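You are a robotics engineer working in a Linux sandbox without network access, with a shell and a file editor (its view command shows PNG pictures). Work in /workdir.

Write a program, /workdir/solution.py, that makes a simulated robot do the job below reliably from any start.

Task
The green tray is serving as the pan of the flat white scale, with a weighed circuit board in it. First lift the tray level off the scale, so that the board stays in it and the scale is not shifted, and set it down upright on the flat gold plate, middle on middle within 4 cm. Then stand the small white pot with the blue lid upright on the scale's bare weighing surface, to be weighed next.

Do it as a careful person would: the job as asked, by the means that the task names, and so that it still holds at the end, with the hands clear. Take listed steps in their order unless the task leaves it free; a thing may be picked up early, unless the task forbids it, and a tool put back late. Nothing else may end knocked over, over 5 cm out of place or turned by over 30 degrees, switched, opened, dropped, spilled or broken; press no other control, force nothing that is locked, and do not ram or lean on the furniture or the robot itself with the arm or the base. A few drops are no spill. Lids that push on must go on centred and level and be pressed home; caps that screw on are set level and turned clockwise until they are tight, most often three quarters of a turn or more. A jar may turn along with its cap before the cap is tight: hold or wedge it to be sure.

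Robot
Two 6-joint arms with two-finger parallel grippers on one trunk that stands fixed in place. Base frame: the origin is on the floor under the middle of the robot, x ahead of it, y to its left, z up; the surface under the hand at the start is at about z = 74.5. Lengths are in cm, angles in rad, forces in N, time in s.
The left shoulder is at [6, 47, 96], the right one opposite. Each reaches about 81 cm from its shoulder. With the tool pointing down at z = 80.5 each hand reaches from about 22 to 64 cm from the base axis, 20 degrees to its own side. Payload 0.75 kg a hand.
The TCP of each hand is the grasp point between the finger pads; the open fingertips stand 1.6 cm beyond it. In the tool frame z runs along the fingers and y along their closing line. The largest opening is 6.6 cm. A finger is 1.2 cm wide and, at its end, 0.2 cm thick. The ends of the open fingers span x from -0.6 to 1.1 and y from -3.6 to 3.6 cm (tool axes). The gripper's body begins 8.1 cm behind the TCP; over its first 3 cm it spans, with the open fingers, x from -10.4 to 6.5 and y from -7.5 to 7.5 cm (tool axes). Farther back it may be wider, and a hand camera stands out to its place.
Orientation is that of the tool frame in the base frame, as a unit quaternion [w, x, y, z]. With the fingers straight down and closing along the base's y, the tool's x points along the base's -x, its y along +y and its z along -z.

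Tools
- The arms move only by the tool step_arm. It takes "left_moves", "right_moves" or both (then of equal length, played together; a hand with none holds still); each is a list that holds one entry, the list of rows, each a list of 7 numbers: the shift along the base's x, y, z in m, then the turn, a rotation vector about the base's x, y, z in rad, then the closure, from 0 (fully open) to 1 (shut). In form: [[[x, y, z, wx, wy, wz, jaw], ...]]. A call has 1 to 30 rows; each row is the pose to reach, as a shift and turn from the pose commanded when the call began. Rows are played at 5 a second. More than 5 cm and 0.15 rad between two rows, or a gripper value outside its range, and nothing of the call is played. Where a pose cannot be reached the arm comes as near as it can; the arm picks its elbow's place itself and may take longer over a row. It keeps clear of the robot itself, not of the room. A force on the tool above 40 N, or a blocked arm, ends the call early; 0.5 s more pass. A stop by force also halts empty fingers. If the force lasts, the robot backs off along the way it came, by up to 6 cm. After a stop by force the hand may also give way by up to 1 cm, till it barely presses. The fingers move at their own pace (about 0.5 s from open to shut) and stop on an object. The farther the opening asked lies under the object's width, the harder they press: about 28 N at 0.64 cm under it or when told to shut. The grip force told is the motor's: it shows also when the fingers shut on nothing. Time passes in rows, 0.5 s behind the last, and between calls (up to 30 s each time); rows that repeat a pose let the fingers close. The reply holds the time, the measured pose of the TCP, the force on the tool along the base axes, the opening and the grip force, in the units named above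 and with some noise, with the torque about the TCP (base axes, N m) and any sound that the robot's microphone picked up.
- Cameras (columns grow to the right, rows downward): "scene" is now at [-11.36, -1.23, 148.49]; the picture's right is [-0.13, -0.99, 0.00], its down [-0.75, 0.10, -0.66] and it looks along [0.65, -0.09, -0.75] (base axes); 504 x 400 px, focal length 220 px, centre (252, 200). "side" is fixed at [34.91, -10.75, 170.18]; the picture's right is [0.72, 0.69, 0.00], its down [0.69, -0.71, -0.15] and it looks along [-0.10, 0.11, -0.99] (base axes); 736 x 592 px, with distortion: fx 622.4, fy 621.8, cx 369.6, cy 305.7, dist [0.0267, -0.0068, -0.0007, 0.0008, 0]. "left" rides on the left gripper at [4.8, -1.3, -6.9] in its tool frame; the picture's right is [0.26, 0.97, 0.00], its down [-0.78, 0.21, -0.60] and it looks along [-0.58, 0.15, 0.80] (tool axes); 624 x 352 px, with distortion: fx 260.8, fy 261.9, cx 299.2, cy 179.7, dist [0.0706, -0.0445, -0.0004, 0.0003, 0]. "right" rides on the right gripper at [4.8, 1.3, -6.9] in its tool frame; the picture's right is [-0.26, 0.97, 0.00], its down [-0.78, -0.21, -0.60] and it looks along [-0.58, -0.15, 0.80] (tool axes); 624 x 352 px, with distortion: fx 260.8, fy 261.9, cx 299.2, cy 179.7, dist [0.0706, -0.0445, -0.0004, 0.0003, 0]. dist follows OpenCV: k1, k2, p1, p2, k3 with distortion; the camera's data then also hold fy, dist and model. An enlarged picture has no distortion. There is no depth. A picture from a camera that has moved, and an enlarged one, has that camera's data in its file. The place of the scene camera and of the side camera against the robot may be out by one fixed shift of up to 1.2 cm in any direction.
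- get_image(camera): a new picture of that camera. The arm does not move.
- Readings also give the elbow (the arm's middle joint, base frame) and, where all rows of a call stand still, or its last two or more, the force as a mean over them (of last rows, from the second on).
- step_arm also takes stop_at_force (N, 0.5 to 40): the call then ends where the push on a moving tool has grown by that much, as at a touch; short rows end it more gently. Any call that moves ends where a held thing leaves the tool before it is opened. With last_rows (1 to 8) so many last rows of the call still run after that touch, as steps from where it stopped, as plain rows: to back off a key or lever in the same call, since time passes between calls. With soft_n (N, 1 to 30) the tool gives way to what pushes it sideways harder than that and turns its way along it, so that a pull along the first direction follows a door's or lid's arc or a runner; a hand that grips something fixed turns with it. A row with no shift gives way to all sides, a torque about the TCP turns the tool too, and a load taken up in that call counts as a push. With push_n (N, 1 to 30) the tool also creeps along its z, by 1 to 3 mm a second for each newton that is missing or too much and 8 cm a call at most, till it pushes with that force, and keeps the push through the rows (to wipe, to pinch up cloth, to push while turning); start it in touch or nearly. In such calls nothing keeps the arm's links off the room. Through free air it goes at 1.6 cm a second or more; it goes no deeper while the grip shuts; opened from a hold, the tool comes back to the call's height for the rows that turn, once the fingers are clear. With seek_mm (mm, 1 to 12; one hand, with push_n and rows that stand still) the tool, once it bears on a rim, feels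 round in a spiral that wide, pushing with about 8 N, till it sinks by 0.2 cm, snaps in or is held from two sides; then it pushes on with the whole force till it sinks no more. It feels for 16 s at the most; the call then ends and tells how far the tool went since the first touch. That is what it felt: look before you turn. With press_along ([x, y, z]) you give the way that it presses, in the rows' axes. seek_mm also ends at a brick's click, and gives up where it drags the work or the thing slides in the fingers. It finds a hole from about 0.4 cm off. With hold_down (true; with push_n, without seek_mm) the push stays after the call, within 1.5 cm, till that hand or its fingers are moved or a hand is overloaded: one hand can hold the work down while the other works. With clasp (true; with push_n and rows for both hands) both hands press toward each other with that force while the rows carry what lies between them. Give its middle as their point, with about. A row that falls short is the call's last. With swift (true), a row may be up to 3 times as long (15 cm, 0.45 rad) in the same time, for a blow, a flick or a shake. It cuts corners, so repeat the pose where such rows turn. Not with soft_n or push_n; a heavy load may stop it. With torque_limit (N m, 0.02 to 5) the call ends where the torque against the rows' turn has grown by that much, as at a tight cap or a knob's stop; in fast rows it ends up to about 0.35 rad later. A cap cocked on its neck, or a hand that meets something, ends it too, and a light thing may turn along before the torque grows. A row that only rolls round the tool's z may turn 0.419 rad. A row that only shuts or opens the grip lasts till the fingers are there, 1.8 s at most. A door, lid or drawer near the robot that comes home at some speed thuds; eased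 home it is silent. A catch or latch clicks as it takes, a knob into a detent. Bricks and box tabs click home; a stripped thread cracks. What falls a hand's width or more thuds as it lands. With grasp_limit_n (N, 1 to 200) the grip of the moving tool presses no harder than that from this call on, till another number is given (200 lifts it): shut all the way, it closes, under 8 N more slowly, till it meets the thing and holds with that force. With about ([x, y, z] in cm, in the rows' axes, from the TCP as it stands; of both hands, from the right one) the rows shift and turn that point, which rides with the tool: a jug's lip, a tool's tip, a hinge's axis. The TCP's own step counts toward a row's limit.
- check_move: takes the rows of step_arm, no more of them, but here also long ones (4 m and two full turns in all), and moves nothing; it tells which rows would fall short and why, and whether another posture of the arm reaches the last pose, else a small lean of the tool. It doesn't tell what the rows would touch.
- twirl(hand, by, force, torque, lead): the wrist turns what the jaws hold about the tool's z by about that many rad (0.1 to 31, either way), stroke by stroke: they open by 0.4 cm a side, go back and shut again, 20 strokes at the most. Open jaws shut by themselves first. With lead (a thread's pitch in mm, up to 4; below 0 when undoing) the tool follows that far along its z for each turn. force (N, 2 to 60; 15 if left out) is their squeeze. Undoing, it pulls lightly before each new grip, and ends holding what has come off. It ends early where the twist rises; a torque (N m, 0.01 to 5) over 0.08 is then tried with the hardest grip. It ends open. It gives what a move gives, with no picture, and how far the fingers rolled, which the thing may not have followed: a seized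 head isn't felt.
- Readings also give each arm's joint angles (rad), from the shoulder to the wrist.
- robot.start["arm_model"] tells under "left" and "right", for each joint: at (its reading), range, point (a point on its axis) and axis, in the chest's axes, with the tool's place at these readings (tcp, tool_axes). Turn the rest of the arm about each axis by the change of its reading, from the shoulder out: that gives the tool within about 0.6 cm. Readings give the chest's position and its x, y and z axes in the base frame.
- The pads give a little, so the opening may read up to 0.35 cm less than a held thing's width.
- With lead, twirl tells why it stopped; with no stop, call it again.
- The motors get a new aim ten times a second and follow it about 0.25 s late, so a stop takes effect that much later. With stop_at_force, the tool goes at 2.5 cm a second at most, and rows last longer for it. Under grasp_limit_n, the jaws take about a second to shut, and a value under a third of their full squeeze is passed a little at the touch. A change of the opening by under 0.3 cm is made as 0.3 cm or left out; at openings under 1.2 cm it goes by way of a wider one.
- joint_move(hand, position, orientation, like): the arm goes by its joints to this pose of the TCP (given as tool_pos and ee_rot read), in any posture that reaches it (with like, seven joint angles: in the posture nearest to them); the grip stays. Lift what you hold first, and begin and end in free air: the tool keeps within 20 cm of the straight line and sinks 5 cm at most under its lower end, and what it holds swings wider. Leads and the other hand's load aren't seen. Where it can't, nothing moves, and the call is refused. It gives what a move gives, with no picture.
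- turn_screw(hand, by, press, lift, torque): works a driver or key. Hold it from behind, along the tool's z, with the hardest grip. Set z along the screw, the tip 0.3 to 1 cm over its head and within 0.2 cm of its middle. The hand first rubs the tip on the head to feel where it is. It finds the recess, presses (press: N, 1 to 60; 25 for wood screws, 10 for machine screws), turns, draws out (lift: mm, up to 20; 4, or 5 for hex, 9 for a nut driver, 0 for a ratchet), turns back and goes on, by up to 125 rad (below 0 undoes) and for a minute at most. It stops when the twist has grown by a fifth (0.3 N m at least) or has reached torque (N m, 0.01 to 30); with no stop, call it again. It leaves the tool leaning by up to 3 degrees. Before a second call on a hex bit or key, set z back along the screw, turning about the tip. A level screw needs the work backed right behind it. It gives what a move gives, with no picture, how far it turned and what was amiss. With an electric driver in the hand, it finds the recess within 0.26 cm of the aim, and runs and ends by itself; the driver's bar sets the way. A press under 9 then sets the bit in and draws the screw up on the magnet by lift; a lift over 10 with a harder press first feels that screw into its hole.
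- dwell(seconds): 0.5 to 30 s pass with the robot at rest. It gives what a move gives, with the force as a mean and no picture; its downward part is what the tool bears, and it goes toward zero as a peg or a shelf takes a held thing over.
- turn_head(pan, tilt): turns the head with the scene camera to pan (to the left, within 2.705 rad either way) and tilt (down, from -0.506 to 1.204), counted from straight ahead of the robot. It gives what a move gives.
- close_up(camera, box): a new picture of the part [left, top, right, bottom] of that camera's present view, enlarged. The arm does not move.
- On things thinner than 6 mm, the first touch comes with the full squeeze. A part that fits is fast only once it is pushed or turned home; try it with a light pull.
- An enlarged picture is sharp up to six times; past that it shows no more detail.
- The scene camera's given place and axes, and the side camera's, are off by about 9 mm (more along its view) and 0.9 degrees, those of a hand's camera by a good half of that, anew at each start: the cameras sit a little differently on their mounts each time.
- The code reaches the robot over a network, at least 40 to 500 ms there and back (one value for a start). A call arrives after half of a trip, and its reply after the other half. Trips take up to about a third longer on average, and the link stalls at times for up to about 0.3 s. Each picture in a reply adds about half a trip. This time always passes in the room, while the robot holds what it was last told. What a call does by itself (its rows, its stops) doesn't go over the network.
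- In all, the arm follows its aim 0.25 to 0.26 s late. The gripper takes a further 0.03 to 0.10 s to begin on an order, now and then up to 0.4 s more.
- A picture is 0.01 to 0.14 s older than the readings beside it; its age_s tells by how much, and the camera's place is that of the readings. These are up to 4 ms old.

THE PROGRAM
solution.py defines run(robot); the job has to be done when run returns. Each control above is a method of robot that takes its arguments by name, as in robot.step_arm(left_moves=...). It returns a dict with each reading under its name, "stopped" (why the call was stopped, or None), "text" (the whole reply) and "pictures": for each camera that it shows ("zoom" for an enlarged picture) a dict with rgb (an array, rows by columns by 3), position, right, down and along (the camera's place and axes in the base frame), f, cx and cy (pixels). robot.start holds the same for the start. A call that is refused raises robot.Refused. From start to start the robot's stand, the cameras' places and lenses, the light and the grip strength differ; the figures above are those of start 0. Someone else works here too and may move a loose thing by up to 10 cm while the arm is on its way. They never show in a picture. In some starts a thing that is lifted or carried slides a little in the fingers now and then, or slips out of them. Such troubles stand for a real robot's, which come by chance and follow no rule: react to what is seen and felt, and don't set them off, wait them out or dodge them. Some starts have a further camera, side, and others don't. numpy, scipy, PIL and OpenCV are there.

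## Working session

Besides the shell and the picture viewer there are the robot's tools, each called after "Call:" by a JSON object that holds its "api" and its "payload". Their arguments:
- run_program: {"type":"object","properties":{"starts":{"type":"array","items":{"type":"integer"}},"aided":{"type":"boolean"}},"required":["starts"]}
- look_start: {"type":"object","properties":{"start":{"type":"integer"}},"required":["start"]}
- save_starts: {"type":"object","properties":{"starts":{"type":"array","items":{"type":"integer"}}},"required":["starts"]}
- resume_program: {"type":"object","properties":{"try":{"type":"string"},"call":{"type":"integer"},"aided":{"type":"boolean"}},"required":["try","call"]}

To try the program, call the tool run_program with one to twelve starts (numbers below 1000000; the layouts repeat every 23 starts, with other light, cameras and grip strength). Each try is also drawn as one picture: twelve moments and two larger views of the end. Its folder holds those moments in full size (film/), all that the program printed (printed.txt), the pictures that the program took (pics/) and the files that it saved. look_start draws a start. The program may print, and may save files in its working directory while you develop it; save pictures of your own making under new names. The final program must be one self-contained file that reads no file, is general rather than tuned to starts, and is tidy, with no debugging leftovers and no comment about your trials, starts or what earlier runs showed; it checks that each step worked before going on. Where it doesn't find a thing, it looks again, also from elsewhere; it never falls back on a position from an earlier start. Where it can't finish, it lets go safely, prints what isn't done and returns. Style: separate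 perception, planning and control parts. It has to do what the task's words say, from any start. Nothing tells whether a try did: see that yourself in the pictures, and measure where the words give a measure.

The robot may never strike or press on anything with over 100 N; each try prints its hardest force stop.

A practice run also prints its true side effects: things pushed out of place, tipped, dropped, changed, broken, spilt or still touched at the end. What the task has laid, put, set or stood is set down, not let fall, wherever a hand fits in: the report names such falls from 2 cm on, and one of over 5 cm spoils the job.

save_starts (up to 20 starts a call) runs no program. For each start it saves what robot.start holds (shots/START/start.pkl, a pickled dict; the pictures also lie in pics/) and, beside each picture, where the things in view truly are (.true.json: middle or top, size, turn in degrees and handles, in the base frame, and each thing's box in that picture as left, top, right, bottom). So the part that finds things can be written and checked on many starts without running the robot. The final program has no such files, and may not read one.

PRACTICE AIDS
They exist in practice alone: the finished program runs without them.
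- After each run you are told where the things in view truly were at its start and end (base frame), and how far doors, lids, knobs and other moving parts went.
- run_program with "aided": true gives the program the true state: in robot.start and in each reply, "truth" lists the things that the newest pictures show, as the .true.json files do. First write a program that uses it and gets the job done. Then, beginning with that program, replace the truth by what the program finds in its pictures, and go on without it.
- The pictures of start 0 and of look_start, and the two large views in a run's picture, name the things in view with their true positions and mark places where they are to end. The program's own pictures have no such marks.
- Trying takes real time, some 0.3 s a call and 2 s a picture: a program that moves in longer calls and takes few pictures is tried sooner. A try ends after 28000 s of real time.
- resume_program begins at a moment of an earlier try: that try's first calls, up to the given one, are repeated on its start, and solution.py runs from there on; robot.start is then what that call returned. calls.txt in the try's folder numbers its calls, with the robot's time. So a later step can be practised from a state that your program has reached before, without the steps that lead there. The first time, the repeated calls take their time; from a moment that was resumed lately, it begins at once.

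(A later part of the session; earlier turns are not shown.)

Call:
{"api": "run_program", "payload": {"starts": [24,25,26,32,33], "aided": true}}

```text
start 24: the program crashed; ended at 20 s after 22 calls; force stops 0; side effects: desiccant pot tipped; desiccant pot is still touched; desiccant pot/cap is still touched; picture: runs/010_start24/film.png
truly, at the start (base frame, cm): green parts tray middle [42.0, 10.0, 78.8], turned -90.0 degrees; build plate middle [37.0, -11.0, 74.8], turned -90.0 degrees; parcel desiccant pot middle [37.0, 28.0, 76.9], turned -90.0 degrees; parts scale pan top [41.8, 10.0, 76.3], turned -90.0 degrees; parts scale middle [40.0, 10.0, 75.4], turned -90.0 degrees; desiccant pot lid middle [37.0, 28.0, 78.9], turned -90.0 degrees; parts scale tare button middle [31.4, 4.5, 76.4], slid to -0.0 (shut 0.0, open 0.2); circuit board middle [42.0, 10.0, 77.4], turned -90.0 degrees; small casing middle [59.0, 25.0, 76.8], turned -86.0 degrees; small casing middle [60.0, 15.0, 76.8], turned -99.0 degrees; prepared casing middle [59.0, 40.5, 76.8], turned 3.0 degrees
truly, at the end (base frame, cm): green parts tray middle [42.0, 10.0, 78.8], turned -90.0 degrees; build plate middle [37.0, -11.0, 74.8], turned -90.0 degrees; parcel desiccant pot middle [37.8, 26.4, 79.2], turned -89.0 degrees; parts scale pan top [41.8, 10.0, 76.3], turned -90.0 degrees; parts scale middle [40.0, 10.0, 75.4], turned -90.0 degrees; desiccant pot lid middle [39.6, 26.3, 80.2], turned -89.0 degrees; circuit board middle [42.0, 10.0, 77.4], turned -90.0 degrees; small casing middle [59.0, 25.0, 76.8], turned -86.0 degrees; small casing middle [60.0, 15.0, 76.8], turned -99.0 degrees; parts scale tare button middle [31.4, 4.5, 76.4], slid to -0.0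 (shut 0.0, open 0.2); prepared casing middle [59.0, 40.5, 76.8], turned 3.0 degrees; vented lid middle [58.0, 4.5, 74.7], turned -97.0 degrees; prepared casing middle [58.5, 55.5, 76.8], turned -2.0 degrees; sanding block middle [57.0, -40.0, 76.0], turned -5.0 degrees; vented lid middle [76.0, 26.0, 79.2], turned -2.0 degrees; finished small casing middle [76.0, 26.0, 76.8], turned -2.0 degrees
truly, parts that move: parts scale tare button slides from 0 (shut) to 2 (open) mm: -0 at the start, -0 to -0 on the way, -0 at the end
PRANK lay [0, (-2, -2)]
Traceback (most recent call last):
  File "solution.py", line 983, in run
    with contextlib.redirect_stdout(buf): _run(_Spy(robot))
                                          ~~~~^^^^^^^^^^^^^
  File "solution.py", line 1010, in _run
    if name=='lay': _lay(spy,np.radians(a[0]),a[1])
                    ~~~~^^^^^^^^^^^^^^^^^^^^^^^^^^^
  File "solution.py", line 1004, in _lay
    for _ in range(3): t.stride(6,0.5,t.floor+1.5,STEADY)
                       ~~~~~~~~^^^^^^^^^^^^^^^^^^^^^^^^^^
  File "solution.py", line 822, in stride
    self.check_hold()
    ~~~~~~~~~~~~~~~^^
  File "solution.py", line 795, in check_hold
    self.fail("is not in the fingers")
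    ~~~~~~~~~^^^^^^^^^^^^^^^^^^^^^^^^^
  File "solution.py", line 765, in fail
    raise Trouble(f"the {self.shape.name} {what}")
<run_path>.Trouble: the pot is not in the fingers

start 25: the program ran to its end; ended at 143 s after 121 calls; force stops 0; side effects: desiccant pot tipped; picture: runs/010_start25/film.png
truly, at the start (base frame, cm): green parts tray middle [37.0, 5.0, 78.8], turned -90.0 degrees; build plate middle [32.0, -16.0, 74.8], turned -90.0 degrees; parcel desiccant pot middle [32.0, 23.0, 76.9], turned -90.0 degrees; parts scale pan top [36.8, 5.0, 76.3], turned -90.0 degrees; parts scale middle [35.0, 5.0, 75.4], turned -90.0 degrees; desiccant pot lid middle [32.0, 23.0, 78.9], turned -90.0 degrees; parts scale tare button middle [26.4, -0.5, 76.4], slid to -0.0 (shut 0.0, open 0.2); circuit board middle [37.0, 5.0, 77.4], turned -90.0 degrees; small casing middle [54.0, 20.0, 76.8], turned -86.0 degrees; small casing middle [55.0, 10.0, 76.8], turned -99.0 degrees; rough large casing middle [55.2, -27.0, 78.5], turned 93.0 degrees; vented lid middle [53.0, -0.5, 74.7], turned -97.0 degrees; vented lid middle [56.0, -9.5, 74.7], turned -101.0 degrees; prepared casing middle [54.0, 35.5, 76.8], turned 3.0 degrees; first brass insert of the right prepared casing middle [56.0, 39.6, 76.0], slid to 0.0 (shut 0.0, open 0.5); vented lid middle [71.0, 21.0, 79.2], turned -2.0 degrees
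truly, at the end (base frame, cm): green parts tray middle [37.0, 5.0, 78.8], turned -90.0 degrees; build plate middle [32.0, -16.0, 74.8], turned -90.0 degrees; parcel desiccant pot middle [30.9, 19.8, 77.0], turned -90.0 degrees; parts scale pan top [36.8, 5.0, 76.3], turned -90.0 degrees; parts scale middle [35.0, 5.0, 75.4], turned -90.0 degrees; desiccant pot lid middle [28.9, 19.9, 76.7], turned -90.0 degrees; rough large casing middle [55.2, -27.0, 78.5], turned 93.0 degrees; prepared casing middle [54.0, 35.5, 76.8], turned 3.0 degrees; sanding block middle [52.0, -45.0, 76.0], turned -5.0 degrees; small casing middle [54.0, 20.0, 76.8], turned -86.0 degrees; circuit board middle [37.0, 5.0, 77.4], turned -90.0 degrees; prepared casing middle [53.5, 50.5, 76.8], turned -2.0 degrees; parts scale tare button middle [26.4, -0.5, 76.4], slid to -0.0 (shut 0.0, open 0.2); small casing middle [55.0, 10.0, 76.8], turned -99.0 degrees; vented lid middle [56.0, -9.5, 74.7], turned -101.0 degrees; wiping cloth middle [55.4, -60.4, 74.8], its own corners [[50.0, -55.5, 74.6], [49.8, -56.0, 74.8], [50.1, -56.1, 75.0], [50.3, -55.6, 75.2]], 27% lying open
truly, parts that move: parts scale tare button slides from 0 (shut) to 2 (open) mm: -0 at the start, -0 to -0 on the way, -0 at the end; first brass insert of the right prepared casing slides from 0 (shut) to 5 (open) mm: 0 at the start, 0 to 0 on the way, 0 at the end; press power switch turns from -12 (shut) to 12 (open) degrees: -12 at the start, -12 to -12 on the way, -12 at the end; first brass insert of the left prepared casing slides from 0 (shut) to 5 (open) mm: 0 at the start, 0 to 0 on the way, 0 at the end
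PRANK lay [180, (2, -3)]
PRANK laid
Looking again: the green tray is not to be seen from the hand.
Looking again: the green tray is not to be seen from the hand.
Looking again: the green tray is not to be seen from the hand.
Looking again: the green tray is not to be seen from the hand.
Looking again: the green tray is not to be seen from the hand.
Looking again: the green tray is not to be seen from the hand.
Looking again: the green tray is not to be seen from the hand.
Looking again: the green tray is not to be seen from the hand.
Looking again: the green tray is not to be seen from the hand.
Looking again: the green tray is not to be seen from the hand.
Not done: setting the green tray on the gold plate.
Not done: setting the pot on the scale.

start 26: the program ran to its end; ended at 133 s after 134 calls; force stops 0; side effects: none; picture: runs/010_start26/film.png
truly, at the start (base frame, cm): green parts tray middle [42.0, 5.0, 78.8], turned -90.0 degrees; build plate middle [37.0, -16.0, 74.8], turned -90.0 degrees; parcel desiccant pot middle [37.0, 23.0, 76.9], turned -90.0 degrees; parts scale pan top [41.8, 5.0, 76.3], turned -90.0 degrees; parts scale middle [40.0, 5.0, 75.4], turned -90.0 degrees; desiccant pot lid middle [37.0, 23.0, 78.9], turned -90.0 degrees; parts scale tare button middle [31.4, -0.5, 76.4], slid to -0.0 (shut 0.0, open 0.2); circuit board middle [42.0, 5.0, 77.4], turned -90.0 degrees; small casing middle [59.0, 20.0, 76.8], turned -86.0 degrees; small casing middle [60.0, 10.0, 76.8], turned -99.0 degrees; prepared casing middle [59.0, 35.5, 76.8], turned 3.0 degrees; rough large casing middle [60.2, -27.0, 78.5], turned 93.0 degrees; vented lid middle [58.0, -0.5, 74.7], turned -97.0 degrees; vented lid middle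 [61.0, -9.5, 74.7], turned -101.0 degrees
truly, at the end (base frame, cm): green parts tray middle [38.9, -16.0, 77.2], turned -90.0 degrees; build plate middle [37.0, -16.0, 74.8], turned -90.0 degrees; parcel desiccant pot middle [42.3, 5.0, 78.7], turned -70.0 degrees; parts scale pan top [41.8, 5.0, 76.3], turned -90.0 degrees; parts scale middle [40.0, 5.0, 75.4], turned -90.0 degrees; circuit board middle [38.9, -15.8, 75.8], turned -90.0 degrees; desiccant pot lid middle [42.3, 5.0, 80.7], turned -70.0 degrees; rough large casing middle [60.2, -27.0, 78.5], turned 93.0 degrees; prepared casing middle [59.0, 35.5, 76.8], turned 3.0 degrees; sanding block middle [57.0, -45.0, 76.0], turned -5.0 degrees; small casing middle [59.0, 20.0, 76.8], turned -86.0 degrees; parts scale tare button middle [31.4, -0.5, 76.4], slid to -0.0 (shut 0.0, open 0.2); prepared casing middle [58.5, 50.5, 76.8], turned -2.0 degrees
truly, parts that move: parts scale tare button slides from 0 (shut) to 2 (open) mm: -0 at the start, -0 to -0 on the way, -0 at the end; press power switch turns from -12 (shut) to 12 (open) degrees: -12 at the start, -12 to -12 on the way, -12 at the end; first brass insert of the right prepared casing slides from 0 (shut) to 5 (open) mm: 0 at the start, 0 to 0 on the way, 0 at the end
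PRANK drop ['pot', 8.8]
Looking again: the pot is not in the fingers.
Done: the tray is on the gold plate and the pot stands on the scale.

start 32: the program crashed; ended at 32 s after 25 calls; force stops 1, the hardest at 40 N; side effects: desiccant pot tipped; desiccant pot/cap is still touched; pass tray is still touched; picture: runs/010_start32/film.png
truly, at the start (base frame, cm): green parts tray middle [42.0, 10.0, 78.8], turned -90.0 degrees; build plate middle [37.0, -11.0, 74.8], turned -90.0 degrees; parcel desiccant pot middle [37.0, 28.0, 76.9], turned -90.0 degrees; parts scale pan top [41.8, 10.0, 76.3], turned -90.0 degrees; parts scale middle [40.0, 10.0, 75.4], turned -90.0 degrees; desiccant pot lid middle [37.0, 28.0, 78.9], turned -90.0 degrees; parts scale tare button middle [31.4, 4.5, 76.4], slid to -0.0 (shut 0.0, open 0.2); prepared casing middle [59.0, 40.5, 76.8], turned 3.0 degrees; circuit board middle [42.0, 10.0, 77.4], turned -90.0 degrees; small casing middle [59.0, 25.0, 76.8], turned -86.0 degrees; prepared casing middle [58.5, 55.5, 76.8], turned -2.0 degrees; small casing middle [60.0, 15.0, 76.8], turned -99.0 degrees; vented lid middle [58.0, 4.5, 74.7], turned -97.0 degrees; vented lid middle [61.0, -4.5, 74.7], turned -101.0 degrees; rough large casing middle [60.2, -22.0, 78.5], turned 93.0 degrees; press power switch middle [75.5, 38.7, 79.0], turned to -12.0 degrees (shut -12.0, open 12.0)
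truly, at the end (base frame, cm): green parts tray middle [40.1, 7.6, 78.8], turned -88.0 degrees; build plate middle [37.0, -11.0, 74.8], turned -90.0 degrees; parcel desiccant pot middle [38.5, 25.4, 81.0], turned -178.0 degrees; parts scale pan top [41.8, 10.0, 76.3], turned -90.0 degrees; parts scale middle [40.0, 10.0, 75.4], turned -90.0 degrees; desiccant pot lid middle [38.4, 23.6, 82.1], turned -178.0 degrees; circuit board middle [40.1, 7.6, 77.4], turned -88.0 degrees; parts scale tare button middle [31.4, 4.5, 76.4], slid to -0.0 (shut 0.0, open 0.2); small casing middle [59.0, 25.0, 76.8], turned -86.0 degrees; small casing middle [60.0, 15.0, 76.8], turned -99.0 degrees; prepared casing middle [59.0, 40.5, 76.8], turned 3.0 degrees; vented lid middle [58.0, 4.5, 74.7], turned -97.0 degrees; sanding block middle [57.0, -40.0, 76.0], turned -5.0 degrees; vented lid middle [61.0, -4.5, 74.7], turned -101.0 degrees; vented lid middle [76.0, 26.0, 79.2], turned -2.0 degrees; rough large casing middle [60.2, -22.0, 78.5], turned 93.0 degrees
truly, parts that move: parts scale tare button slides from 0 (shut) to 2 (open) mm: -0 at the start, -0 to -0 on the way, -0 at the end; press power switch turns from -12 (shut) to 12 (open) degrees: -12 at the start, -12 to -12 on the way, -12 at the end
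PRANK lay [-90, (0, 0)]
Traceback (most recent call last):
  File "solution.py", line 983, in run
    with contextlib.redirect_stdout(buf): _run(_Spy(robot))
                                          ~~~~^^^^^^^^^^^^^
  File "solution.py", line 1010, in _run
    if name=='lay': _lay(spy,np.radians(a[0]),a[1])
                    ~~~~^^^^^^^^^^^^^^^^^^^^^^^^^^^
  File "solution.py", line 1005, in _lay
    t.set_down(); t.release(); job.arms['left'].park(); _fresh(spy); print('PRANK laid')
    ~~~~~~~~~~^^
  File "solution.py", line 851, in set_down
    self.stride(2, 0.2, self.floor + 0.7, SLOW)
    ~~~~~~~~~~~^^^^^^^^^^^^^^^^^^^^^^^^^^^^^^^^
  File "solution.py", line 821, in stride
    self.arm.move_to(pose @ inverse(self.in_hand), speed)
    ~~~~~~~~~~~~~~~~^^^^^^^^^^^^^^^^^^^^^^^^^^^^^^^^^^^^^
  File "solution.py", line 693, in move_to
    self.move_by(*difference(self.pose, target), speed)
    ~~~~~~~~~~~~^^^^^^^^^^^^^^^^^^^^^^^^^^^^^^^^^^^^^^^
  File "solution.py", line 688, in move_by
    raise Trouble(self.reading["stopped"].split(";")[0])
<run_path>.Trouble: stopped in row 4 (left hand): the force on the tool passed its limit at 40 N (the readings are from after the stop)

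start 33: the program crashed; ended at 148 s after 116 calls; force stops 0; side effects: none; picture: runs/010_start33/film.png
truly, at the start (base frame, cm): green parts tray middle [37.0, 5.0, 78.8], turned -90.0 degrees; build plate middle [32.0, -16.0, 74.8], turned -90.0 degrees; parcel desiccant pot middle [32.0, 23.0, 76.9], turned -90.0 degrees; parts scale pan top [36.8, 5.0, 76.3], turned -90.0 degrees; parts scale middle [35.0, 5.0, 75.4], turned -90.0 degrees; desiccant pot lid middle [32.0, 23.0, 78.9], turned -90.0 degrees; small casing middle [54.0, 20.0, 76.8], turned -86.0 degrees; parts scale tare button middle [26.4, -0.5, 76.4], slid to -0.0 (shut 0.0, open 0.2); prepared casing middle [54.0, 35.5, 76.8], turned 3.0 degrees; circuit board middle [37.0, 5.0, 77.4], turned -90.0 degrees; small casing middle [55.0, 10.0, 76.8], turned -99.0 degrees; prepared casing middle [53.5, 50.5, 76.8], turned -2.0 degrees; vented lid middle [53.0, -0.5, 74.7], turned -97.0 degrees; vented lid middle [71.0, 21.0, 79.2], turned -2.0 degrees; press power switch middle [70.5, 33.7, 79.0], turned to -12.0 degrees (shut -12.0, open 12.0); finished small casing middle [71.0, 21.0, 76.8], turned -2.0 degrees
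truly, at the end (base frame, cm): green parts tray middle [34.0, -15.9, 77.2], turned -90.0 degrees; build plate middle [32.0, -16.0, 74.8], turned -90.0 degrees; parcel desiccant pot middle [37.1, 4.6, 78.7], turned -89.0 degrees; parts scale pan top [36.8, 5.0, 76.3], turned -90.0 degrees; parts scale middle [35.0, 5.0, 75.4], turned -90.0 degrees; desiccant pot lid middle [37.1, 4.6, 80.7], turned -89.0 degrees; parts scale tare button middle [26.4, -0.5, 76.4], slid to -0.0 (shut 0.0, open 0.2); small casing middle [55.0, 10.0, 76.8], turned -99.0 degrees; vented lid middle [53.0, -0.5, 74.7], turned -97.0 degrees; small casing middle [54.0, 20.0, 76.8], turned -86.0 degrees; circuit board middle [34.0, -15.9, 75.8], turned -90.0 degrees; vented lid middle [56.0, -9.5, 74.7], turned -101.0 degrees; rough large casing middle [55.2, -27.0, 78.5], turned 93.0 degrees; sanding block middle [52.0, -45.0, 76.0], turned -5.0 degrees; prepared casing middle [54.0, 35.5, 76.8], turned 3.0 degrees; job card middle [69.5, 2.0, 74.5], turned -88.0 degrees
truly, parts that move: parts scale tare button slides from 0 (shut) to 2 (open) mm: -0 at the start, -0 to -0 on the way, -0 at the end; press power switch turns from -12 (shut) to 12 (open) degrees: -12 at the start, -12 to -12 on the way, -12 at the end
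PRANK layon [90, (0, -1)]
Done: the tray is on the gold plate and the pot stands on the scale.
Traceback (most recent call last):
  File "solution.py", line 983, in run
    with contextlib.redirect_stdout(buf): _run(_Spy(robot))
                                          ~~~~^^^^^^^^^^^^^
  File "solution.py", line 1011, in _run
    if name=='layon': _real(spy); _fresh(spy); _lay(spy,np.radians(a[0]),a[1],*a[2:])
                                               ~~~~^^^^^^^^^^^^^^^^^^^^^^^^^^^^^^^^^^
  File "solution.py", line 1003, in _lay
    t.approach(); t.take(); t.lift()
    ~~~~~~~~~~^^
  File "solution.py", line 803, in approach
    self.align(WIDE, [np.zeros(3), *(3 * np.eye(3)), *(-3 * np.eye(3))])
    ~~~~~~~~~~^^^^^^^^^^^^^^^^^^^^^^^^^^^^^^^^^^^^^^^^^^^^^^^^^^^^^^^^^^
  File "solution.py", line 779, in align
    self.fail("is not to be seen from the hand")
    ~~~~~~~~~^^^^^^^^^^^^^^^^^^^^^^^^^^^^^^^^^^^
  File "solution.py", line 765, in fail
    raise Trouble(f"the {self.shape.name} {what}")
<run_path>.Trouble: the pot is not to be seen from the hand
```

```bash
cd /workdir && ls && wc -l src/*.py && cat src/a_head.py src/b_fit.py
```

```text
common.py
fing.py
fing2.py
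forces.py
geo.py
geo2.py
geo3.py
geo4.py
geo5.py
heights.py
lg.py
mk.sh
mkprank.py
mont.py
my
pics
runs
shots
show.py
slides.py
solution.py
src
src_v1
start0
summ.py
sup.py
t_find.py
t_plan.py
tr.sh
  103 src/a_head.py
  261 src/b_fit.py
  142 src/c_find.py
  130 src/d_plan.py
   41 src/dbg.py
  310 src/e_arm.py
   47 src/prank.py
   39 src/x1.py
 1073 total
"""Move the green tray from the scale to the gold plate, then stand the pot on the scale.

Lengths are in cm, angles in rad, forces in N. A pose is a 4 x 4 matrix. The origin of each
thing is the middle of its underside, with z up.
"""
from contextlib import suppress
from dataclasses import dataclass, field
from itertools import product
from typing import Callable

import cv2
import numpy as np
from scipy.ndimage import map_coordinates, uniform_filter1d
from scipy.spatial.transform import Rotation


class Trouble(Exception):
    """A step did not go as planned; the robot has to let go and look again."""


# ----------------------------------------------------------------------------------------
# Geometry
# ----------------------------------------------------------------------------------------

UP = np.array([0.0, 0.0, 1.0])


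def make_pose(position=(0, 0, 0), turn=(0, 0, 0)):
    pose = np.eye(4)
    pose[:3, :3] = Rotation.from_rotvec(np.array(turn, float)).as_matrix()
    pose[:3, 3] = position
    return pose


def inverse(pose):
    return np.linalg.inv(pose)


def transform(pose, points):
    return np.asarray(points, float) @ pose[:3, :3].T + pose[:3, 3]


def shifted(pose, shift):
    return make_pose(shift) @ pose


def difference(start, end):
    """Shift and turn, in base axes, that lead from one pose to another."""
    turn = Rotation.from_matrix(end[:3, :3] @ start[:3, :3].T).as_rotvec()
    return end[:3, 3] - start[:3, 3], turn


def stepped(pose, shift, turn):
    """The pose after a shift, and a turn about its own origin, both in base axes."""
    moved = make_pose(turn=turn) @ pose
    moved[:3, 3] = pose[:3, 3] + shift
    return moved


def yaw_of(pose):
    return np.arctan2(pose[1, 0] - pose[0, 1], pose[0, 0] + pose[1, 1])


def tilt_of(pose):
    return np.arccos(np.clip(pose[2, 2], -1, 1))


def level_pose(position, yaw=0.0):
    return make_pose(position, yaw * UP)


def leaning_pose(position, yaw, tilt):
    """A pose whose z axis leans toward the direction yaw."""
    return level_pose(position, yaw) @ make_pose(turn=[0, tilt, 0])


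def flat_distance(a, b):
    return np.linalg.norm(a[:2, 3] - b[:2, 3])


def angle_between(a, b):
    return np.arccos(np.clip((np.sum(a[:3, :3] * b[:3, :3]) - 1) / 2, -1, 1))


def limited(vector, length):
    return vector * min(1, length / (np.linalg.norm(vector) + 1e-9))


def ring(length, width, radius, z):
    """Points round a level rectangle with rounded corners."""
    quarters = []
    for quarter, (sx, sy) in enumerate([(1, 1), (-1, 1), (-1, -1), (1, -1)]):
        angle = (quarter + np.linspace(0, 1, 13)) * np.pi / 2
        quarters.append(np.c_[sx * (length / 2 - radius) + radius * np.cos(angle),
                              sy * (width / 2 - radius) + radius * np.sin(angle),
                              np.full(len(angle), z)])
    return np.vstack(quarters)


def circle(radius, z):
    return ring(2 * radius, 2 * radius, radius, z)


# ----------------------------------------------------------------------------------------
# Perception: pictures, colours and the shapes of the things
# ----------------------------------------------------------------------------------------

class View:
    """A picture with its lens and its camera's pose in a chosen frame."""

    def __init__(self, picture, pose=None):
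        self.rgb = cv2.GaussianBlur(np.asarray(picture["rgb"], np.float32), (0, 0), 0.7)
        self.size = np.array(self.rgb.shape[1::-1])
        self.focal = np.array([picture["f"], picture.get("fy", picture["f"])])
        self.centre = np.array([picture["cx"], picture["cy"]]) - 0.5
        self.dist = np.asarray(picture.get("dist", np.zeros(5)), float)
        self.pose = camera_pose(picture) if pose is None else pose
        self.light = self.rgb.max(axis=2)
        logs = np.log(self.rgb + 6)
        self.red = logs[..., 0] - logs[..., 1]
        self.blue = logs[..., 2] - logs[..., 1]
        self.layers = {}

    def layer(self, colour):
        """How much each pixel has of a colour, from 0 to 1."""
        if colour not in self.layers:
            self.layers[colour] = colour(self)
        return self.layers[colour]

    def rgb_at(self, pixels):
        return np.stack([sample(self.rgb[..., channel], pixels) for channel in range(3)], axis=-1)

    def colour_at(self, colour, points):
        pixels, seen = self.project(points)
        return sample(self.layer(colour), pixels) * seen

    def project(self, points):
        """Pixels of points, and whether each lies in the picture."""
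        local = transform(inverse(self.pose), points)
        depth = np.maximum(local[..., 2], 1e-3)
        x, y = np.clip(local[..., 0] / depth, -9, 9), np.clip(local[..., 1] / depth, -9, 9)
        k1, k2, p1, p2, k3 = self.dist
        r2 = x * x + y * y
        bent = np.minimum(r2, 2.3)  # the lens polynomial holds only within the picture
        gain = 1 + bent * (k1 + bent * (k2 + bent * k3))
        pixels = np.stack([x * gain + 2 * p1 * x * y + p2 * (r2 + 2 * x * x),
                           y * gain + 2 * p2 * x * y + p1 * (r2 + 2 * y * y)], axis=-1)
        pixels = pixels * self.focal + self.centre
        return pixels, np.all((pixels > 3) & (pixels < self.size - 4), axis=-1)


def camera_pose(picture):
    axes = np.column_stack([picture["right"], picture["down"], picture["along"]])
    return make_pose(picture["position"], Rotation.from_matrix(axes).as_rotvec())


def sample(layer, pixels):
    return map_coordinates(layer, [pixels[..., 1], pixels[..., 0]], order=1, mode="nearest")


def ramp(values, low, high):
    return np.clip((values - low) / (high - low), 0, 1)


def greenness(view):
    return ramp(-view.red, 0.1, 0.3) * ramp(-view.blue, 0.08, 0.2) * ramp(view.light, 10, 25)


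def goldness(view):
    return ramp(-view.blue, 0.33, 0.62) * ramp(view.red, -0.05, 0.08) * ramp(view.light, 25, 50)


def blueness(view):
    return ramp(view.blue, 0.15, 0.45) * ramp(view.light, 25, 50)


def whiteness(view):
    bright = np.percentile(view.light, 95)
    tint = np.maximum(np.abs(view.red - view.blue), np.abs(view.red))
    return ramp(-tint, -0.22, -0.1) * ramp(view.light, 0.45 * bright, 0.65 * bright)


def darkness(view):
    return ramp(-view.light, -110, -50) * (1 - greenness(view))


def cover(view):
    """Where an arm or the tray may hide something."""
    return np.maximum(greenness(view), darkness(view))


@dataclass(eq=False)
class Shape:
    """A thing, known by a part of one colour: the convex hull of its points."""
    name: str
    colour: Callable
    points: np.ndarray
    plain_points: np.ndarray = field(default_factory=lambda: np.empty((0, 3)))

    @property
    def size(self):
        return np.ptp(self.points[:, :2], axis=0)

    @property
    def height(self):
        return self.points[:, 2].max()

    def lowest(self, pose):
        return transform(pose, np.vstack([self.points, self.plain_points]))[:, 2].min()

    def outline(self, pose, eye):
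        """Points of the outline as it is seen from the eye, and the way it runs there."""
        rays = transform(pose, self.points) - eye
        rays = Rotation.align_vectors([-UP], [rays.mean(axis=0)])[0].apply(rays)
        flat = rays[:, :2] / np.maximum(-rays[:, 2:], 0.05)
        hull = self.points[cv2.convexHull(np.float32(1000 * flat), returnPoints=False)[:, 0]]
        points, directions = walk(np.vstack([hull, hull[:1]]), self.size.max() / 45)
        bottom = self.points[:, 2].min() + 0.05  # from below, the plain part hides this rim
        seen = (points[:, 2] > bottom) | (transform(inverse(pose), eye)[2] > bottom)
        return points[seen], directions[seen]


def walk(path, spacing):
    """Evenly spaced points along a path of straight pieces, and its direction at each."""
    pieces = np.diff(path, axis=0)
    lengths = np.linalg.norm(pieces, axis=1) + 1e-9
    ends = np.cumsum(lengths)
    marks = np.arange(spacing / 2, ends[-1], spacing)
    piece = np.searchsorted(ends, marks)
    directions = pieces[piece] / lengths[piece, None]
    return path[piece + 1] - (ends[piece] - marks)[:, None] * directions, directions


class Fingertips:
    """The outline of the ends of the wide open fingers, in the tool frame."""
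    colour = staticmethod(darkness)
    path = np.array([[1.15, 4.53, -0.52], [0.69, 3.6, 1.68], [0.69, 3.3, 1.68],
                     [-0.26, 3.3, 1.68], [-1.18, 3.555, -0.82]])

    def outline(self, pose, eye):
        halves = walk(self.path, 0.12), walk(self.path[::-1] * [1, -1, 1], 0.12)
        return [np.vstack(part) for part in zip(*halves)]


BENCH_Z = 74.5
TRAY = Shape("green tray", greenness, np.vstack([
    ring(16, 17, 1.2, 5), ring(15.1, 16.1, 1.2, 0.75), ring(14.95, 15.95, 1.13, 0.43),
    ring(14.55, 15.55, 0.93, 0.18), ring(13.6, 14.6, 0.45, 0)]))
PLATE = Shape("gold plate", goldness, ring(20, 20, 0.05, 0.15))
SCALE = Shape("scale", whiteness, np.vstack([ring(22, 17, 2, 1.8), ring(22, 17, 2, 1.2)]))
POT_BODY = Shape("body of the pot", whiteness, np.vstack([
    circle(2.3, 0), circle(2.6, 0.4), circle(2.6, 1.7), circle(2, 3)]))
POT = Shape("pot", blueness, np.vstack([circle(2.11, 5.1), circle(2.195, 5), circle(2.195, 3.14)]),
            POT_BODY.points)
LID_MIDDLE = 4.2 * UP
LYING_TILT = 1.69
TARE_BUTTON = circle(0.8, SCALE.height) + [-8.6, -5.5, 0]
PAN_MIDDLE = np.array([1.8, 0.0, SCALE.height])  # of the weighing surface, behind the display


# ----------------------------------------------------------------------------------------
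# Perception: fitting a shape's outline to the edges in a picture
# ----------------------------------------------------------------------------------------

@dataclass
class Fit:
    pose: np.ndarray
    matched: float = 0.0  # share of the outline that lies on an edge of the right colour
    hidden: float = 0.0  # share of it that lies behind an arm or the tray

    @property
    def support(self):
        return self.matched / max(1 - self.hidden, 0.5)


@dataclass
class Doubt:
    """How far a guess may be off: along and about the frame's axes, and in pixels."""
    shift: tuple
    turn: tuple
    pixels: int


ROUGH = Doubt((3, 3, 1.5), (0.05, 0.05, 0.3), 8)
FREE = Doubt((2, 2, 2), (0.12, 0.12, 0.12), 25)
FLAT = Doubt((2, 2, 0.01), (0.001, 0.001, 0.12), 25)
WIDE = Doubt((2, 2, 2), (0.08, 0.08, 0.08), 45)
FINE = Doubt((0.5, 0.5, 0.5), (0.01, 0.01, 0.01), 20)
MOUNT = Doubt((0.6, 0.6, 0.6), (0.006, 0.006, 0.006), 30)
GOOD_SUPPORT, SURE_SUPPORT = 0.62, 0.85


def outline_in(view, shape, pose):
    """The outline's points that are in view, their pixels and their outward normals."""
    points, directions = shape.outline(pose, view.pose[:3, 3])
    pixels, seen = view.project(transform(pose, points))
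    along = view.project(transform(pose, points + 0.01 * directions))[0] - pixels
    along /= np.linalg.norm(along, axis=1, keepdims=True) + 1e-12
    return points[seen], pixels[seen], np.c_[-along[:, 1], along[:, 0]][seen]


def find_edges(view, colour, pixels, normals, reach):
    """How far along each normal the colour ends, and whether it does so within reach."""
    offsets = np.arange(-reach - 6, reach + 6.1, 0.5)
    lines = pixels[:, None] + offsets[:, None] * normals[:, None]
    inside = uniform_filter1d(sample(colour, lines), 5, axis=1)
    fall = np.roll(inside, 5, axis=1) - np.roll(inside, -5, axis=1)
    fall *= np.abs(offsets) <= reach
    rough = np.argmax(fall * (1 - 0.4 * np.abs(offsets) / reach), axis=1)
    rgb = view.rgb_at(lines)
    rows = np.arange(len(pixels))
    contrast = rgb[rows, rough + 5] - rgb[rows, rough - 5]
    contrast -= 0.95 * contrast.mean(axis=1, keepdims=True)  # hue places an edge better than shade
    change = np.einsum("nkc,nc->nk", np.gradient(rgb, axis=1), contrast)
    change *= np.abs(offsets - offsets[rough, None]) <= 3
    weight = np.maximum(change - 0.5 * change.max(axis=1, keepdims=True), 0) + 1e-9
    return weight @ offsets / weight.sum(axis=1), fall[rows, rough] > 0.3


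def fit_outline(view, shape, guess, doubt):
    """The pose near a guess at which the shape's outline lies best on the picture's edges."""
    colour = view.layer(shape.colour)
    stiffness = np.diag(1 / np.r_[doubt.shift, doubt.turn] ** 2)
    change = np.zeros(6)

    def posed(values):
        return stepped(guess, values[:3], values[3:])

    for span in np.ceil(np.r_[np.geomspace(doubt.pixels, 3, 7), 3]):
        points, pixels, normals = outline_in(view, shape, posed(change))
        if len(points) < 12:
            return Fit(guess)
        offsets, found = find_edges(view, colour, pixels, normals, span)

        def misses(values):
            moved = view.project(transform(posed(values), points))[0]
            return np.sum((moved - pixels) * normals, axis=1) - offsets

        for slack in np.array([0.6, 0.4, 0.3]) * span:
            miss = misses(change)
            slopes = np.column_stack([(misses(change + step) - miss) / 1e-4
                                      for step in 1e-4 * np.eye(6)])
            weighed = slopes.T * (found / (1 + (miss / slack) ** 2) ** 2 / (2 * slack) ** 2)
            change -= np.linalg.solve(weighed @ slopes + stiffness,
                                      weighed @ miss + stiffness @ change)
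    on_edge = found & (np.abs(misses(change)) < 1.5)
    covered = sample(view.layer(cover) - colour, pixels - 4 * normals) > 0.5
    return Fit(posed(change), np.mean(on_edge), np.mean(covered & ~on_edge))


def best_fit(fits):
    """The best of the fits; none are tried after one that leaves no doubt."""
    best = Fit(np.eye(4))
    for fit in fits:
        best = max(best, fit, key=lambda each: each.support)
        if best.support > SURE_SUPPORT:
            break
    return best


def pose_if_good(fit):
    return fit.pose if fit.support > GOOD_SUPPORT else None
```

```bash
cd /workdir && cat src/c_find.py
```

```text
# ----------------------------------------------------------------------------------------
# Perception: finding the things
# ----------------------------------------------------------------------------------------

MAP_CELL = 0.5
UPRIGHT_TILT = 0.12


def likely_poses(view, shape, count=3):
    """Level poses at which a map of the bench shows a patch of the shape's colour and size."""
    x, y = np.meshgrid(np.arange(8, 76, MAP_CELL), np.arange(-66, 66, MAP_CELL), indexing="ij")
    z = BENCH_Z + (shape.points[:, 2].min() + shape.height) / 2
    bench = np.dstack([x, y, np.full_like(x, z)])
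    patch = np.float32(view.colour_at(shape.colour, bench))
    hopeful = np.maximum(patch, np.float32(0.25 * view.colour_at(cover, bench)))
    half = int((np.linalg.norm(shape.size) / 2 + 4) / MAP_CELL)
    cells = MAP_CELL * np.dstack(np.mgrid[-half:half + 1, -half:half + 1])
    yaws, scores = np.radians(np.arange(-90, 90, 7.5)), []
    for yaw in yaws:
        beyond = (np.abs(cells @ level_pose(0, yaw)[:2, :2]) - shape.size / 2).max(axis=2)
        core, band = np.float32(beyond < 0), np.float32((beyond > 0) & (beyond < 3))
        scores.append(cv2.filter2D(hopeful, -1, core / core.sum())
                      - cv2.filter2D(patch, -1, band / band.sum()))
    score, best_yaw = np.max(scores, axis=0), yaws[np.argmax(scores, axis=0)]
    poses = []
    while len(poses) < count and score.max() > 0.28:
        at = np.unravel_index(np.argmax(score), score.shape)
        poses.append(level_pose([x[at], y[at], BENCH_Z], best_yaw[at]))
        score[np.hypot(x - x[at], y - y[at]) < 0.6 * shape.size.max() + 2] = 0
    return poses


def fit_anew(view, shape, rough):
    """The fit of a thing of which no more is known than roughly where it is."""
    fit = best_fit(fit_outline(view, shape, rough, doubt) for doubt in (FREE, WIDE))
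    if shape is SCALE:
        fit.pose = max((fit.pose, fit.pose @ level_pose(0, np.pi)),
                       key=lambda pose: view.colour_at(darkness, transform(pose, TARE_BUTTON)).sum())
    if shape is POT:
        if fit.support < SURE_SUPPORT or tilt_of(fit.pose) > UPRIGHT_TILT:
            fit = fit_tipped_pot(view, transform(fit.pose, LID_MIDDLE))
        tilt = tilt_of(fit.pose)
        lean = (np.arctan2(fit.pose[1, 2], fit.pose[0, 2]), tilt) if tilt > UPRIGHT_TILT else (0, 0)
        fit.pose = leaning_pose(fit.pose[:3, 3], *lean)
    return fit


def fit_tipped_pot(view, lid):
    """Tries every way to lean or lie; the lid's outline alone leaves open where the body is."""
    ways = product(np.radians(range(0, 360, 30)), (0.4, LYING_TILT))
    fits = [fit_outline(view, POT, leaning_pose(lid, *way) @ make_pose(-LID_MIDDLE), FREE)
            for way in ways]
    return max(fits, key=lambda fit: fit.support + 0.5 * body_shows(view, fit.pose))


def body_shows(view, pot):
    """How plainly, from 0 to 1, an edge runs round the place of the pot's body."""
    points, pixels, normals = outline_in(view, POT_BODY, pot)
    if len(points) < 12:
        return 0.0
    lines = pixels[:, None] + np.arange(-5, 6)[:, None] * normals[:, None]
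    rgb = uniform_filter1d(view.rgb_at(lines), 9, axis=0, mode="wrap")
    contrast = np.abs(rgb[:, 3:] - rgb[:, :-3]).max(axis=(1, 2))
    return np.mean(ramp(contrast, 4, 16) * (points[:, 2] < 2.5))


class Eyes:
    """Measures things with a camera on the head or in the room.

    All poses are as this camera has them; the arms are put right against it.
    """

    def __init__(self, robot):
        self.robot = robot
        self.viewpoints = [("scene", robot.start["head pan, tilt"]),
                           ("scene", (0.5, 1.0)), ("scene", (-0.5, 1.0))]
        if "side" in robot.start["pictures"]:
            self.viewpoints.append(("side", None))
        self.overview = View(robot.start["pictures"]["scene"])
        self.sightings = {}

    @property
    def camera(self):
        return self.viewpoints[0][0]

    def change_viewpoint(self):
        self.viewpoints.append(self.viewpoints.pop(0))
        if self.camera == "scene":
            pan, tilt = self.viewpoints[0][1]
            self.robot.turn_head(pan=float(pan), tilt=float(tilt))
        self.sightings.clear()
        self.look_round()

    def look_round(self):
        self.overview = View(self.robot.get_image(camera=self.camera)["pictures"][self.camera])

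    def look_closely(self, shape, pose, margin=3.0):
        """An enlarged picture of the place where a thing is thought to be."""
        around = ring(*(shape.size + 2 * margin), margin, 0)
        around = np.vstack([around, around + shape.height * UP])
        pixels = self.overview.project(transform(pose, around))[0]
        size = self.overview.size
        extent = size * np.clip(np.max(np.ptp(pixels, axis=0) / size), 1 / 6, 1)
        corner = np.clip((pixels.min(axis=0) + pixels.max(axis=0) - extent) / 2, 0, size - extent)
        box = [int(edge) for edge in (*corner, *(corner + extent))]
        return View(self.robot.close_up(camera=self.camera, box=box)["pictures"]["zoom"])

    def measure(self, shape, guess, doubt):
        return fit_outline(self.look_closely(shape, guess), shape, guess, doubt)

    def find(self, shape):
        """The pose of a thing anywhere on the bench, or None."""
        self.look_round()
        rough = [fit_outline(self.overview, shape, pose, ROUGH)
                 for pose in likely_poses(self.overview, shape)]
        rough.sort(key=lambda fit: -fit.matched)
        return pose_if_good(best_fit(
            fit_anew(self.look_closely(shape, fit.pose), shape, fit.pose) for fit in rough))

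    def find_flat(self, shape):
        """The pose of a thing that stays flat on the bench and may be half hidden, or None."""
        pose = None
        if shape in self.sightings:
            pose = pose_if_good(self.measure(shape, self.sightings[shape], FLAT))
        if pose is None:
            pose = self.find(shape)
        if pose is not None:
            self.sightings[shape] = pose
        return pose

    def is_gone(self, shape, pose):
        """Whether it is plain to see that a thing is not at a pose."""
        fit = self.measure(shape, pose, FLAT)
        return fit.matched + fit.hidden < GOOD_SUPPORT or flat_distance(fit.pose, pose) > 1.5

    def sees_board_in(self, tray):
        """The board is as green as the tray, but the parts on it are not."""
        floor = [[x, y, 1.0] for x, y in product(np.arange(-6, 6.1, 0.3), repeat=2)]
        green = self.look_closely(TRAY, tray).colour_at(greenness, transform(tray, floor))
        return np.mean(green < 0.5) > 0.01
```

```bash
cd /workdir && cat src/d_plan.py
```

```text
# ----------------------------------------------------------------------------------------
# Planning
# ----------------------------------------------------------------------------------------

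SIDES = ("left", "right")
FINGERS_DOWN = make_pose(turn=[0, np.pi, 0])
HAND_CORNERS = np.array([*product((-10.4, 6.5), (-7.5, 7.5), [-8.1]), (6.4, 0, -5.6)])
WIDE_OPEN = 6.6
WALL_SLOPE = 0.1
POT_YAWS = np.radians(range(0, 360, 15))


def tray_grips():
    """Tool poses, in the tray's frame, that pinch the middle of a wall."""
    for quarter, flip, lean in product(range(4), (0, np.pi), (0, 0.2, -0.2, 0.4, -0.4)):
        wall = make_pose([0, 0.33 - TRAY.size[1 - quarter % 2] / 2, 3.5], [WALL_SLOPE, 0, 0])
        yield level_pose(0, quarter * np.pi / 2) @ wall @ leaning_pose(0, flip, lean) @ FINGERS_DOWN


def pot_grips():
    """Tool poses, in the pot's frame, across its lid: from above, or from the side if it lies."""
    ways = [*product(POT_YAWS, (0, 0.25, -0.25)),
            *product((0, np.pi), (0.9, 1.1, 1.3, 1.5, -0.9, -1.1, -1.3, -1.5))]
    for way in ways:
        yield leaning_pose(LID_MIDDLE, *way) @ FINGERS_DOWN @ make_pose([-0.2, 0, -0.55])


@dataclass
class Step:
    """One thing to be set on another, and how it is to be handled."""
    thing: Shape
    base: Shape
    places: list  # poses, in the base's frame, at which the thing may be let go
    grips: list
    look_from: tuple  # where the hand's camera has a good view, in the gripping tool's axes
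    overlap: float  # how far the fingers reach down the thing
    opening: float
    squeeze: float
    held_width: tuple

    def __str__(self):
        return f"setting the {self.thing.name} on the {self.base.name}"


TRAY_STEP = Step(
    TRAY, PLATE, [level_pose(PLATE.height * UP, quarter * np.pi / 2) for quarter in range(4)],
    list(tray_grips()), look_from=(5, 0, -14), overlap=3.1, opening=3.4, squeeze=200,
    held_width=(0.1, 0.9))
POT_STEP = Step(  # a pot that is held from the side may be let go leaning: it rights itself
    POT, SCALE, [leaning_pose(PAN_MIDDLE, *way) for way in product(POT_YAWS, (0, 0.4))],
    list(pot_grips()), look_from=(4, 0, -10), overlap=1.95, opening=WIDE_OPEN, squeeze=18,
    held_width=(3.6, 5.6))
STEPS = [TRAY_STEP, POT_STEP]


@dataclass
class Plan:
    side: str
    grip: np.ndarray
    place: np.ndarray


class Reach:
    """What one arm can do with ease."""

    def __init__(self, start, side):
        model = start["arm_model"][side]
        shoulder, elbow, wrist = (np.array(model["point"][joint]) for joint in (1, 3, 5))
        self.shoulder = shoulder + start["chest position"]
        self.arm_length = np.linalg.norm(elbow - shoulder) + np.linalg.norm(wrist - elbow)
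        self.hand_length = np.linalg.norm(model["tcp"] - wrist)

    def to_wrist(self, tool):
        return transform(tool, -self.hand_length * UP) - self.shoulder

    def spare(self, tool):
        """How much farther the wrist could get from the shoulder."""
        return self.arm_length - np.linalg.norm(self.to_wrist(tool))

    def strain(self, tool, bench_z):
        """Grows as the hand is turned, leans, comes near the bench or stretches the arm."""
        upright = tool @ FINGERS_DOWN
        outward = self.to_wrist(tool)
        twist = yaw_of(upright) - np.arctan2(outward[1], outward[0])
        height = transform(tool, HAND_CORNERS)[:, 2].min() - bench_z
        return (0.7 * angle_between(tool, FINGERS_DOWN) + tilt_of(upright) ** 2
                + 0.1 * max(0, 9 - self.spare(tool)) ** 2 + 0.3 * max(0, 4.5 - height) ** 2
                + 20 * (np.cos(twist) < -0.9))


def plan_transfer(reaches, step, thing, base, failed):
    """The arm, the grip and the place that strain least; grips that failed there come last."""
    def taking(side, grip):
        tool = thing @ grip
        repeats = sum(flat_distance(tool, other) < 2 and angle_between(tool, other) < 0.5
                      for other in failed)
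        return 1.5 * repeats + max(reaches[side].strain(pose, base[2, 3])
                                   for pose in (tool, tool @ make_pose(step.look_from)))

    def cost(plan):
        goal = base @ plan.place
        return (taking(plan.side, plan.grip) + reaches[plan.side].strain(goal @ plan.grip, base[2, 3])
                + angle_between(thing, goal) + 3 * tilt_of(plan.place))

    plans = [Plan(side, grip, place) for side in SIDES
             for grip in sorted(step.grips, key=lambda grip: taking(side, grip))[:8]
             for place in step.places]
    plans = [plan for plan in plans if all(reaches[plan.side].spare(pose @ plan.grip) > 0
                                           for pose in (thing, base @ plan.place))]
    if not plans:
        raise Trouble(f"no arm reaches both the {step.thing.name} and the {step.base.name}")
    return min(plans, key=cost)


def is_in_place(step, thing, base):
    on_base, middle = inverse(base) @ thing, step.places[0]
    return (flat_distance(on_base, middle) < 2.5 and abs(on_base[2, 3] - middle[2, 3]) < 1.0
            and tilt_of(on_base) < 0.1)


def overhangs(step, thing, base):
    """Whether a thing that is put down where it is would tip off the edge of its base."""
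    beyond = np.max(np.abs((inverse(base) @ thing)[:2, 3]) - step.base.size / 2)
    return step.base.height > 1 and -1.5 < beyond < step.thing.size.max() / 2 + 0.5


def parking_pose(side):
    return shifted(FINGERS_DOWN, [30, 34 if side == "left" else -34, BENCH_Z + 24])
```

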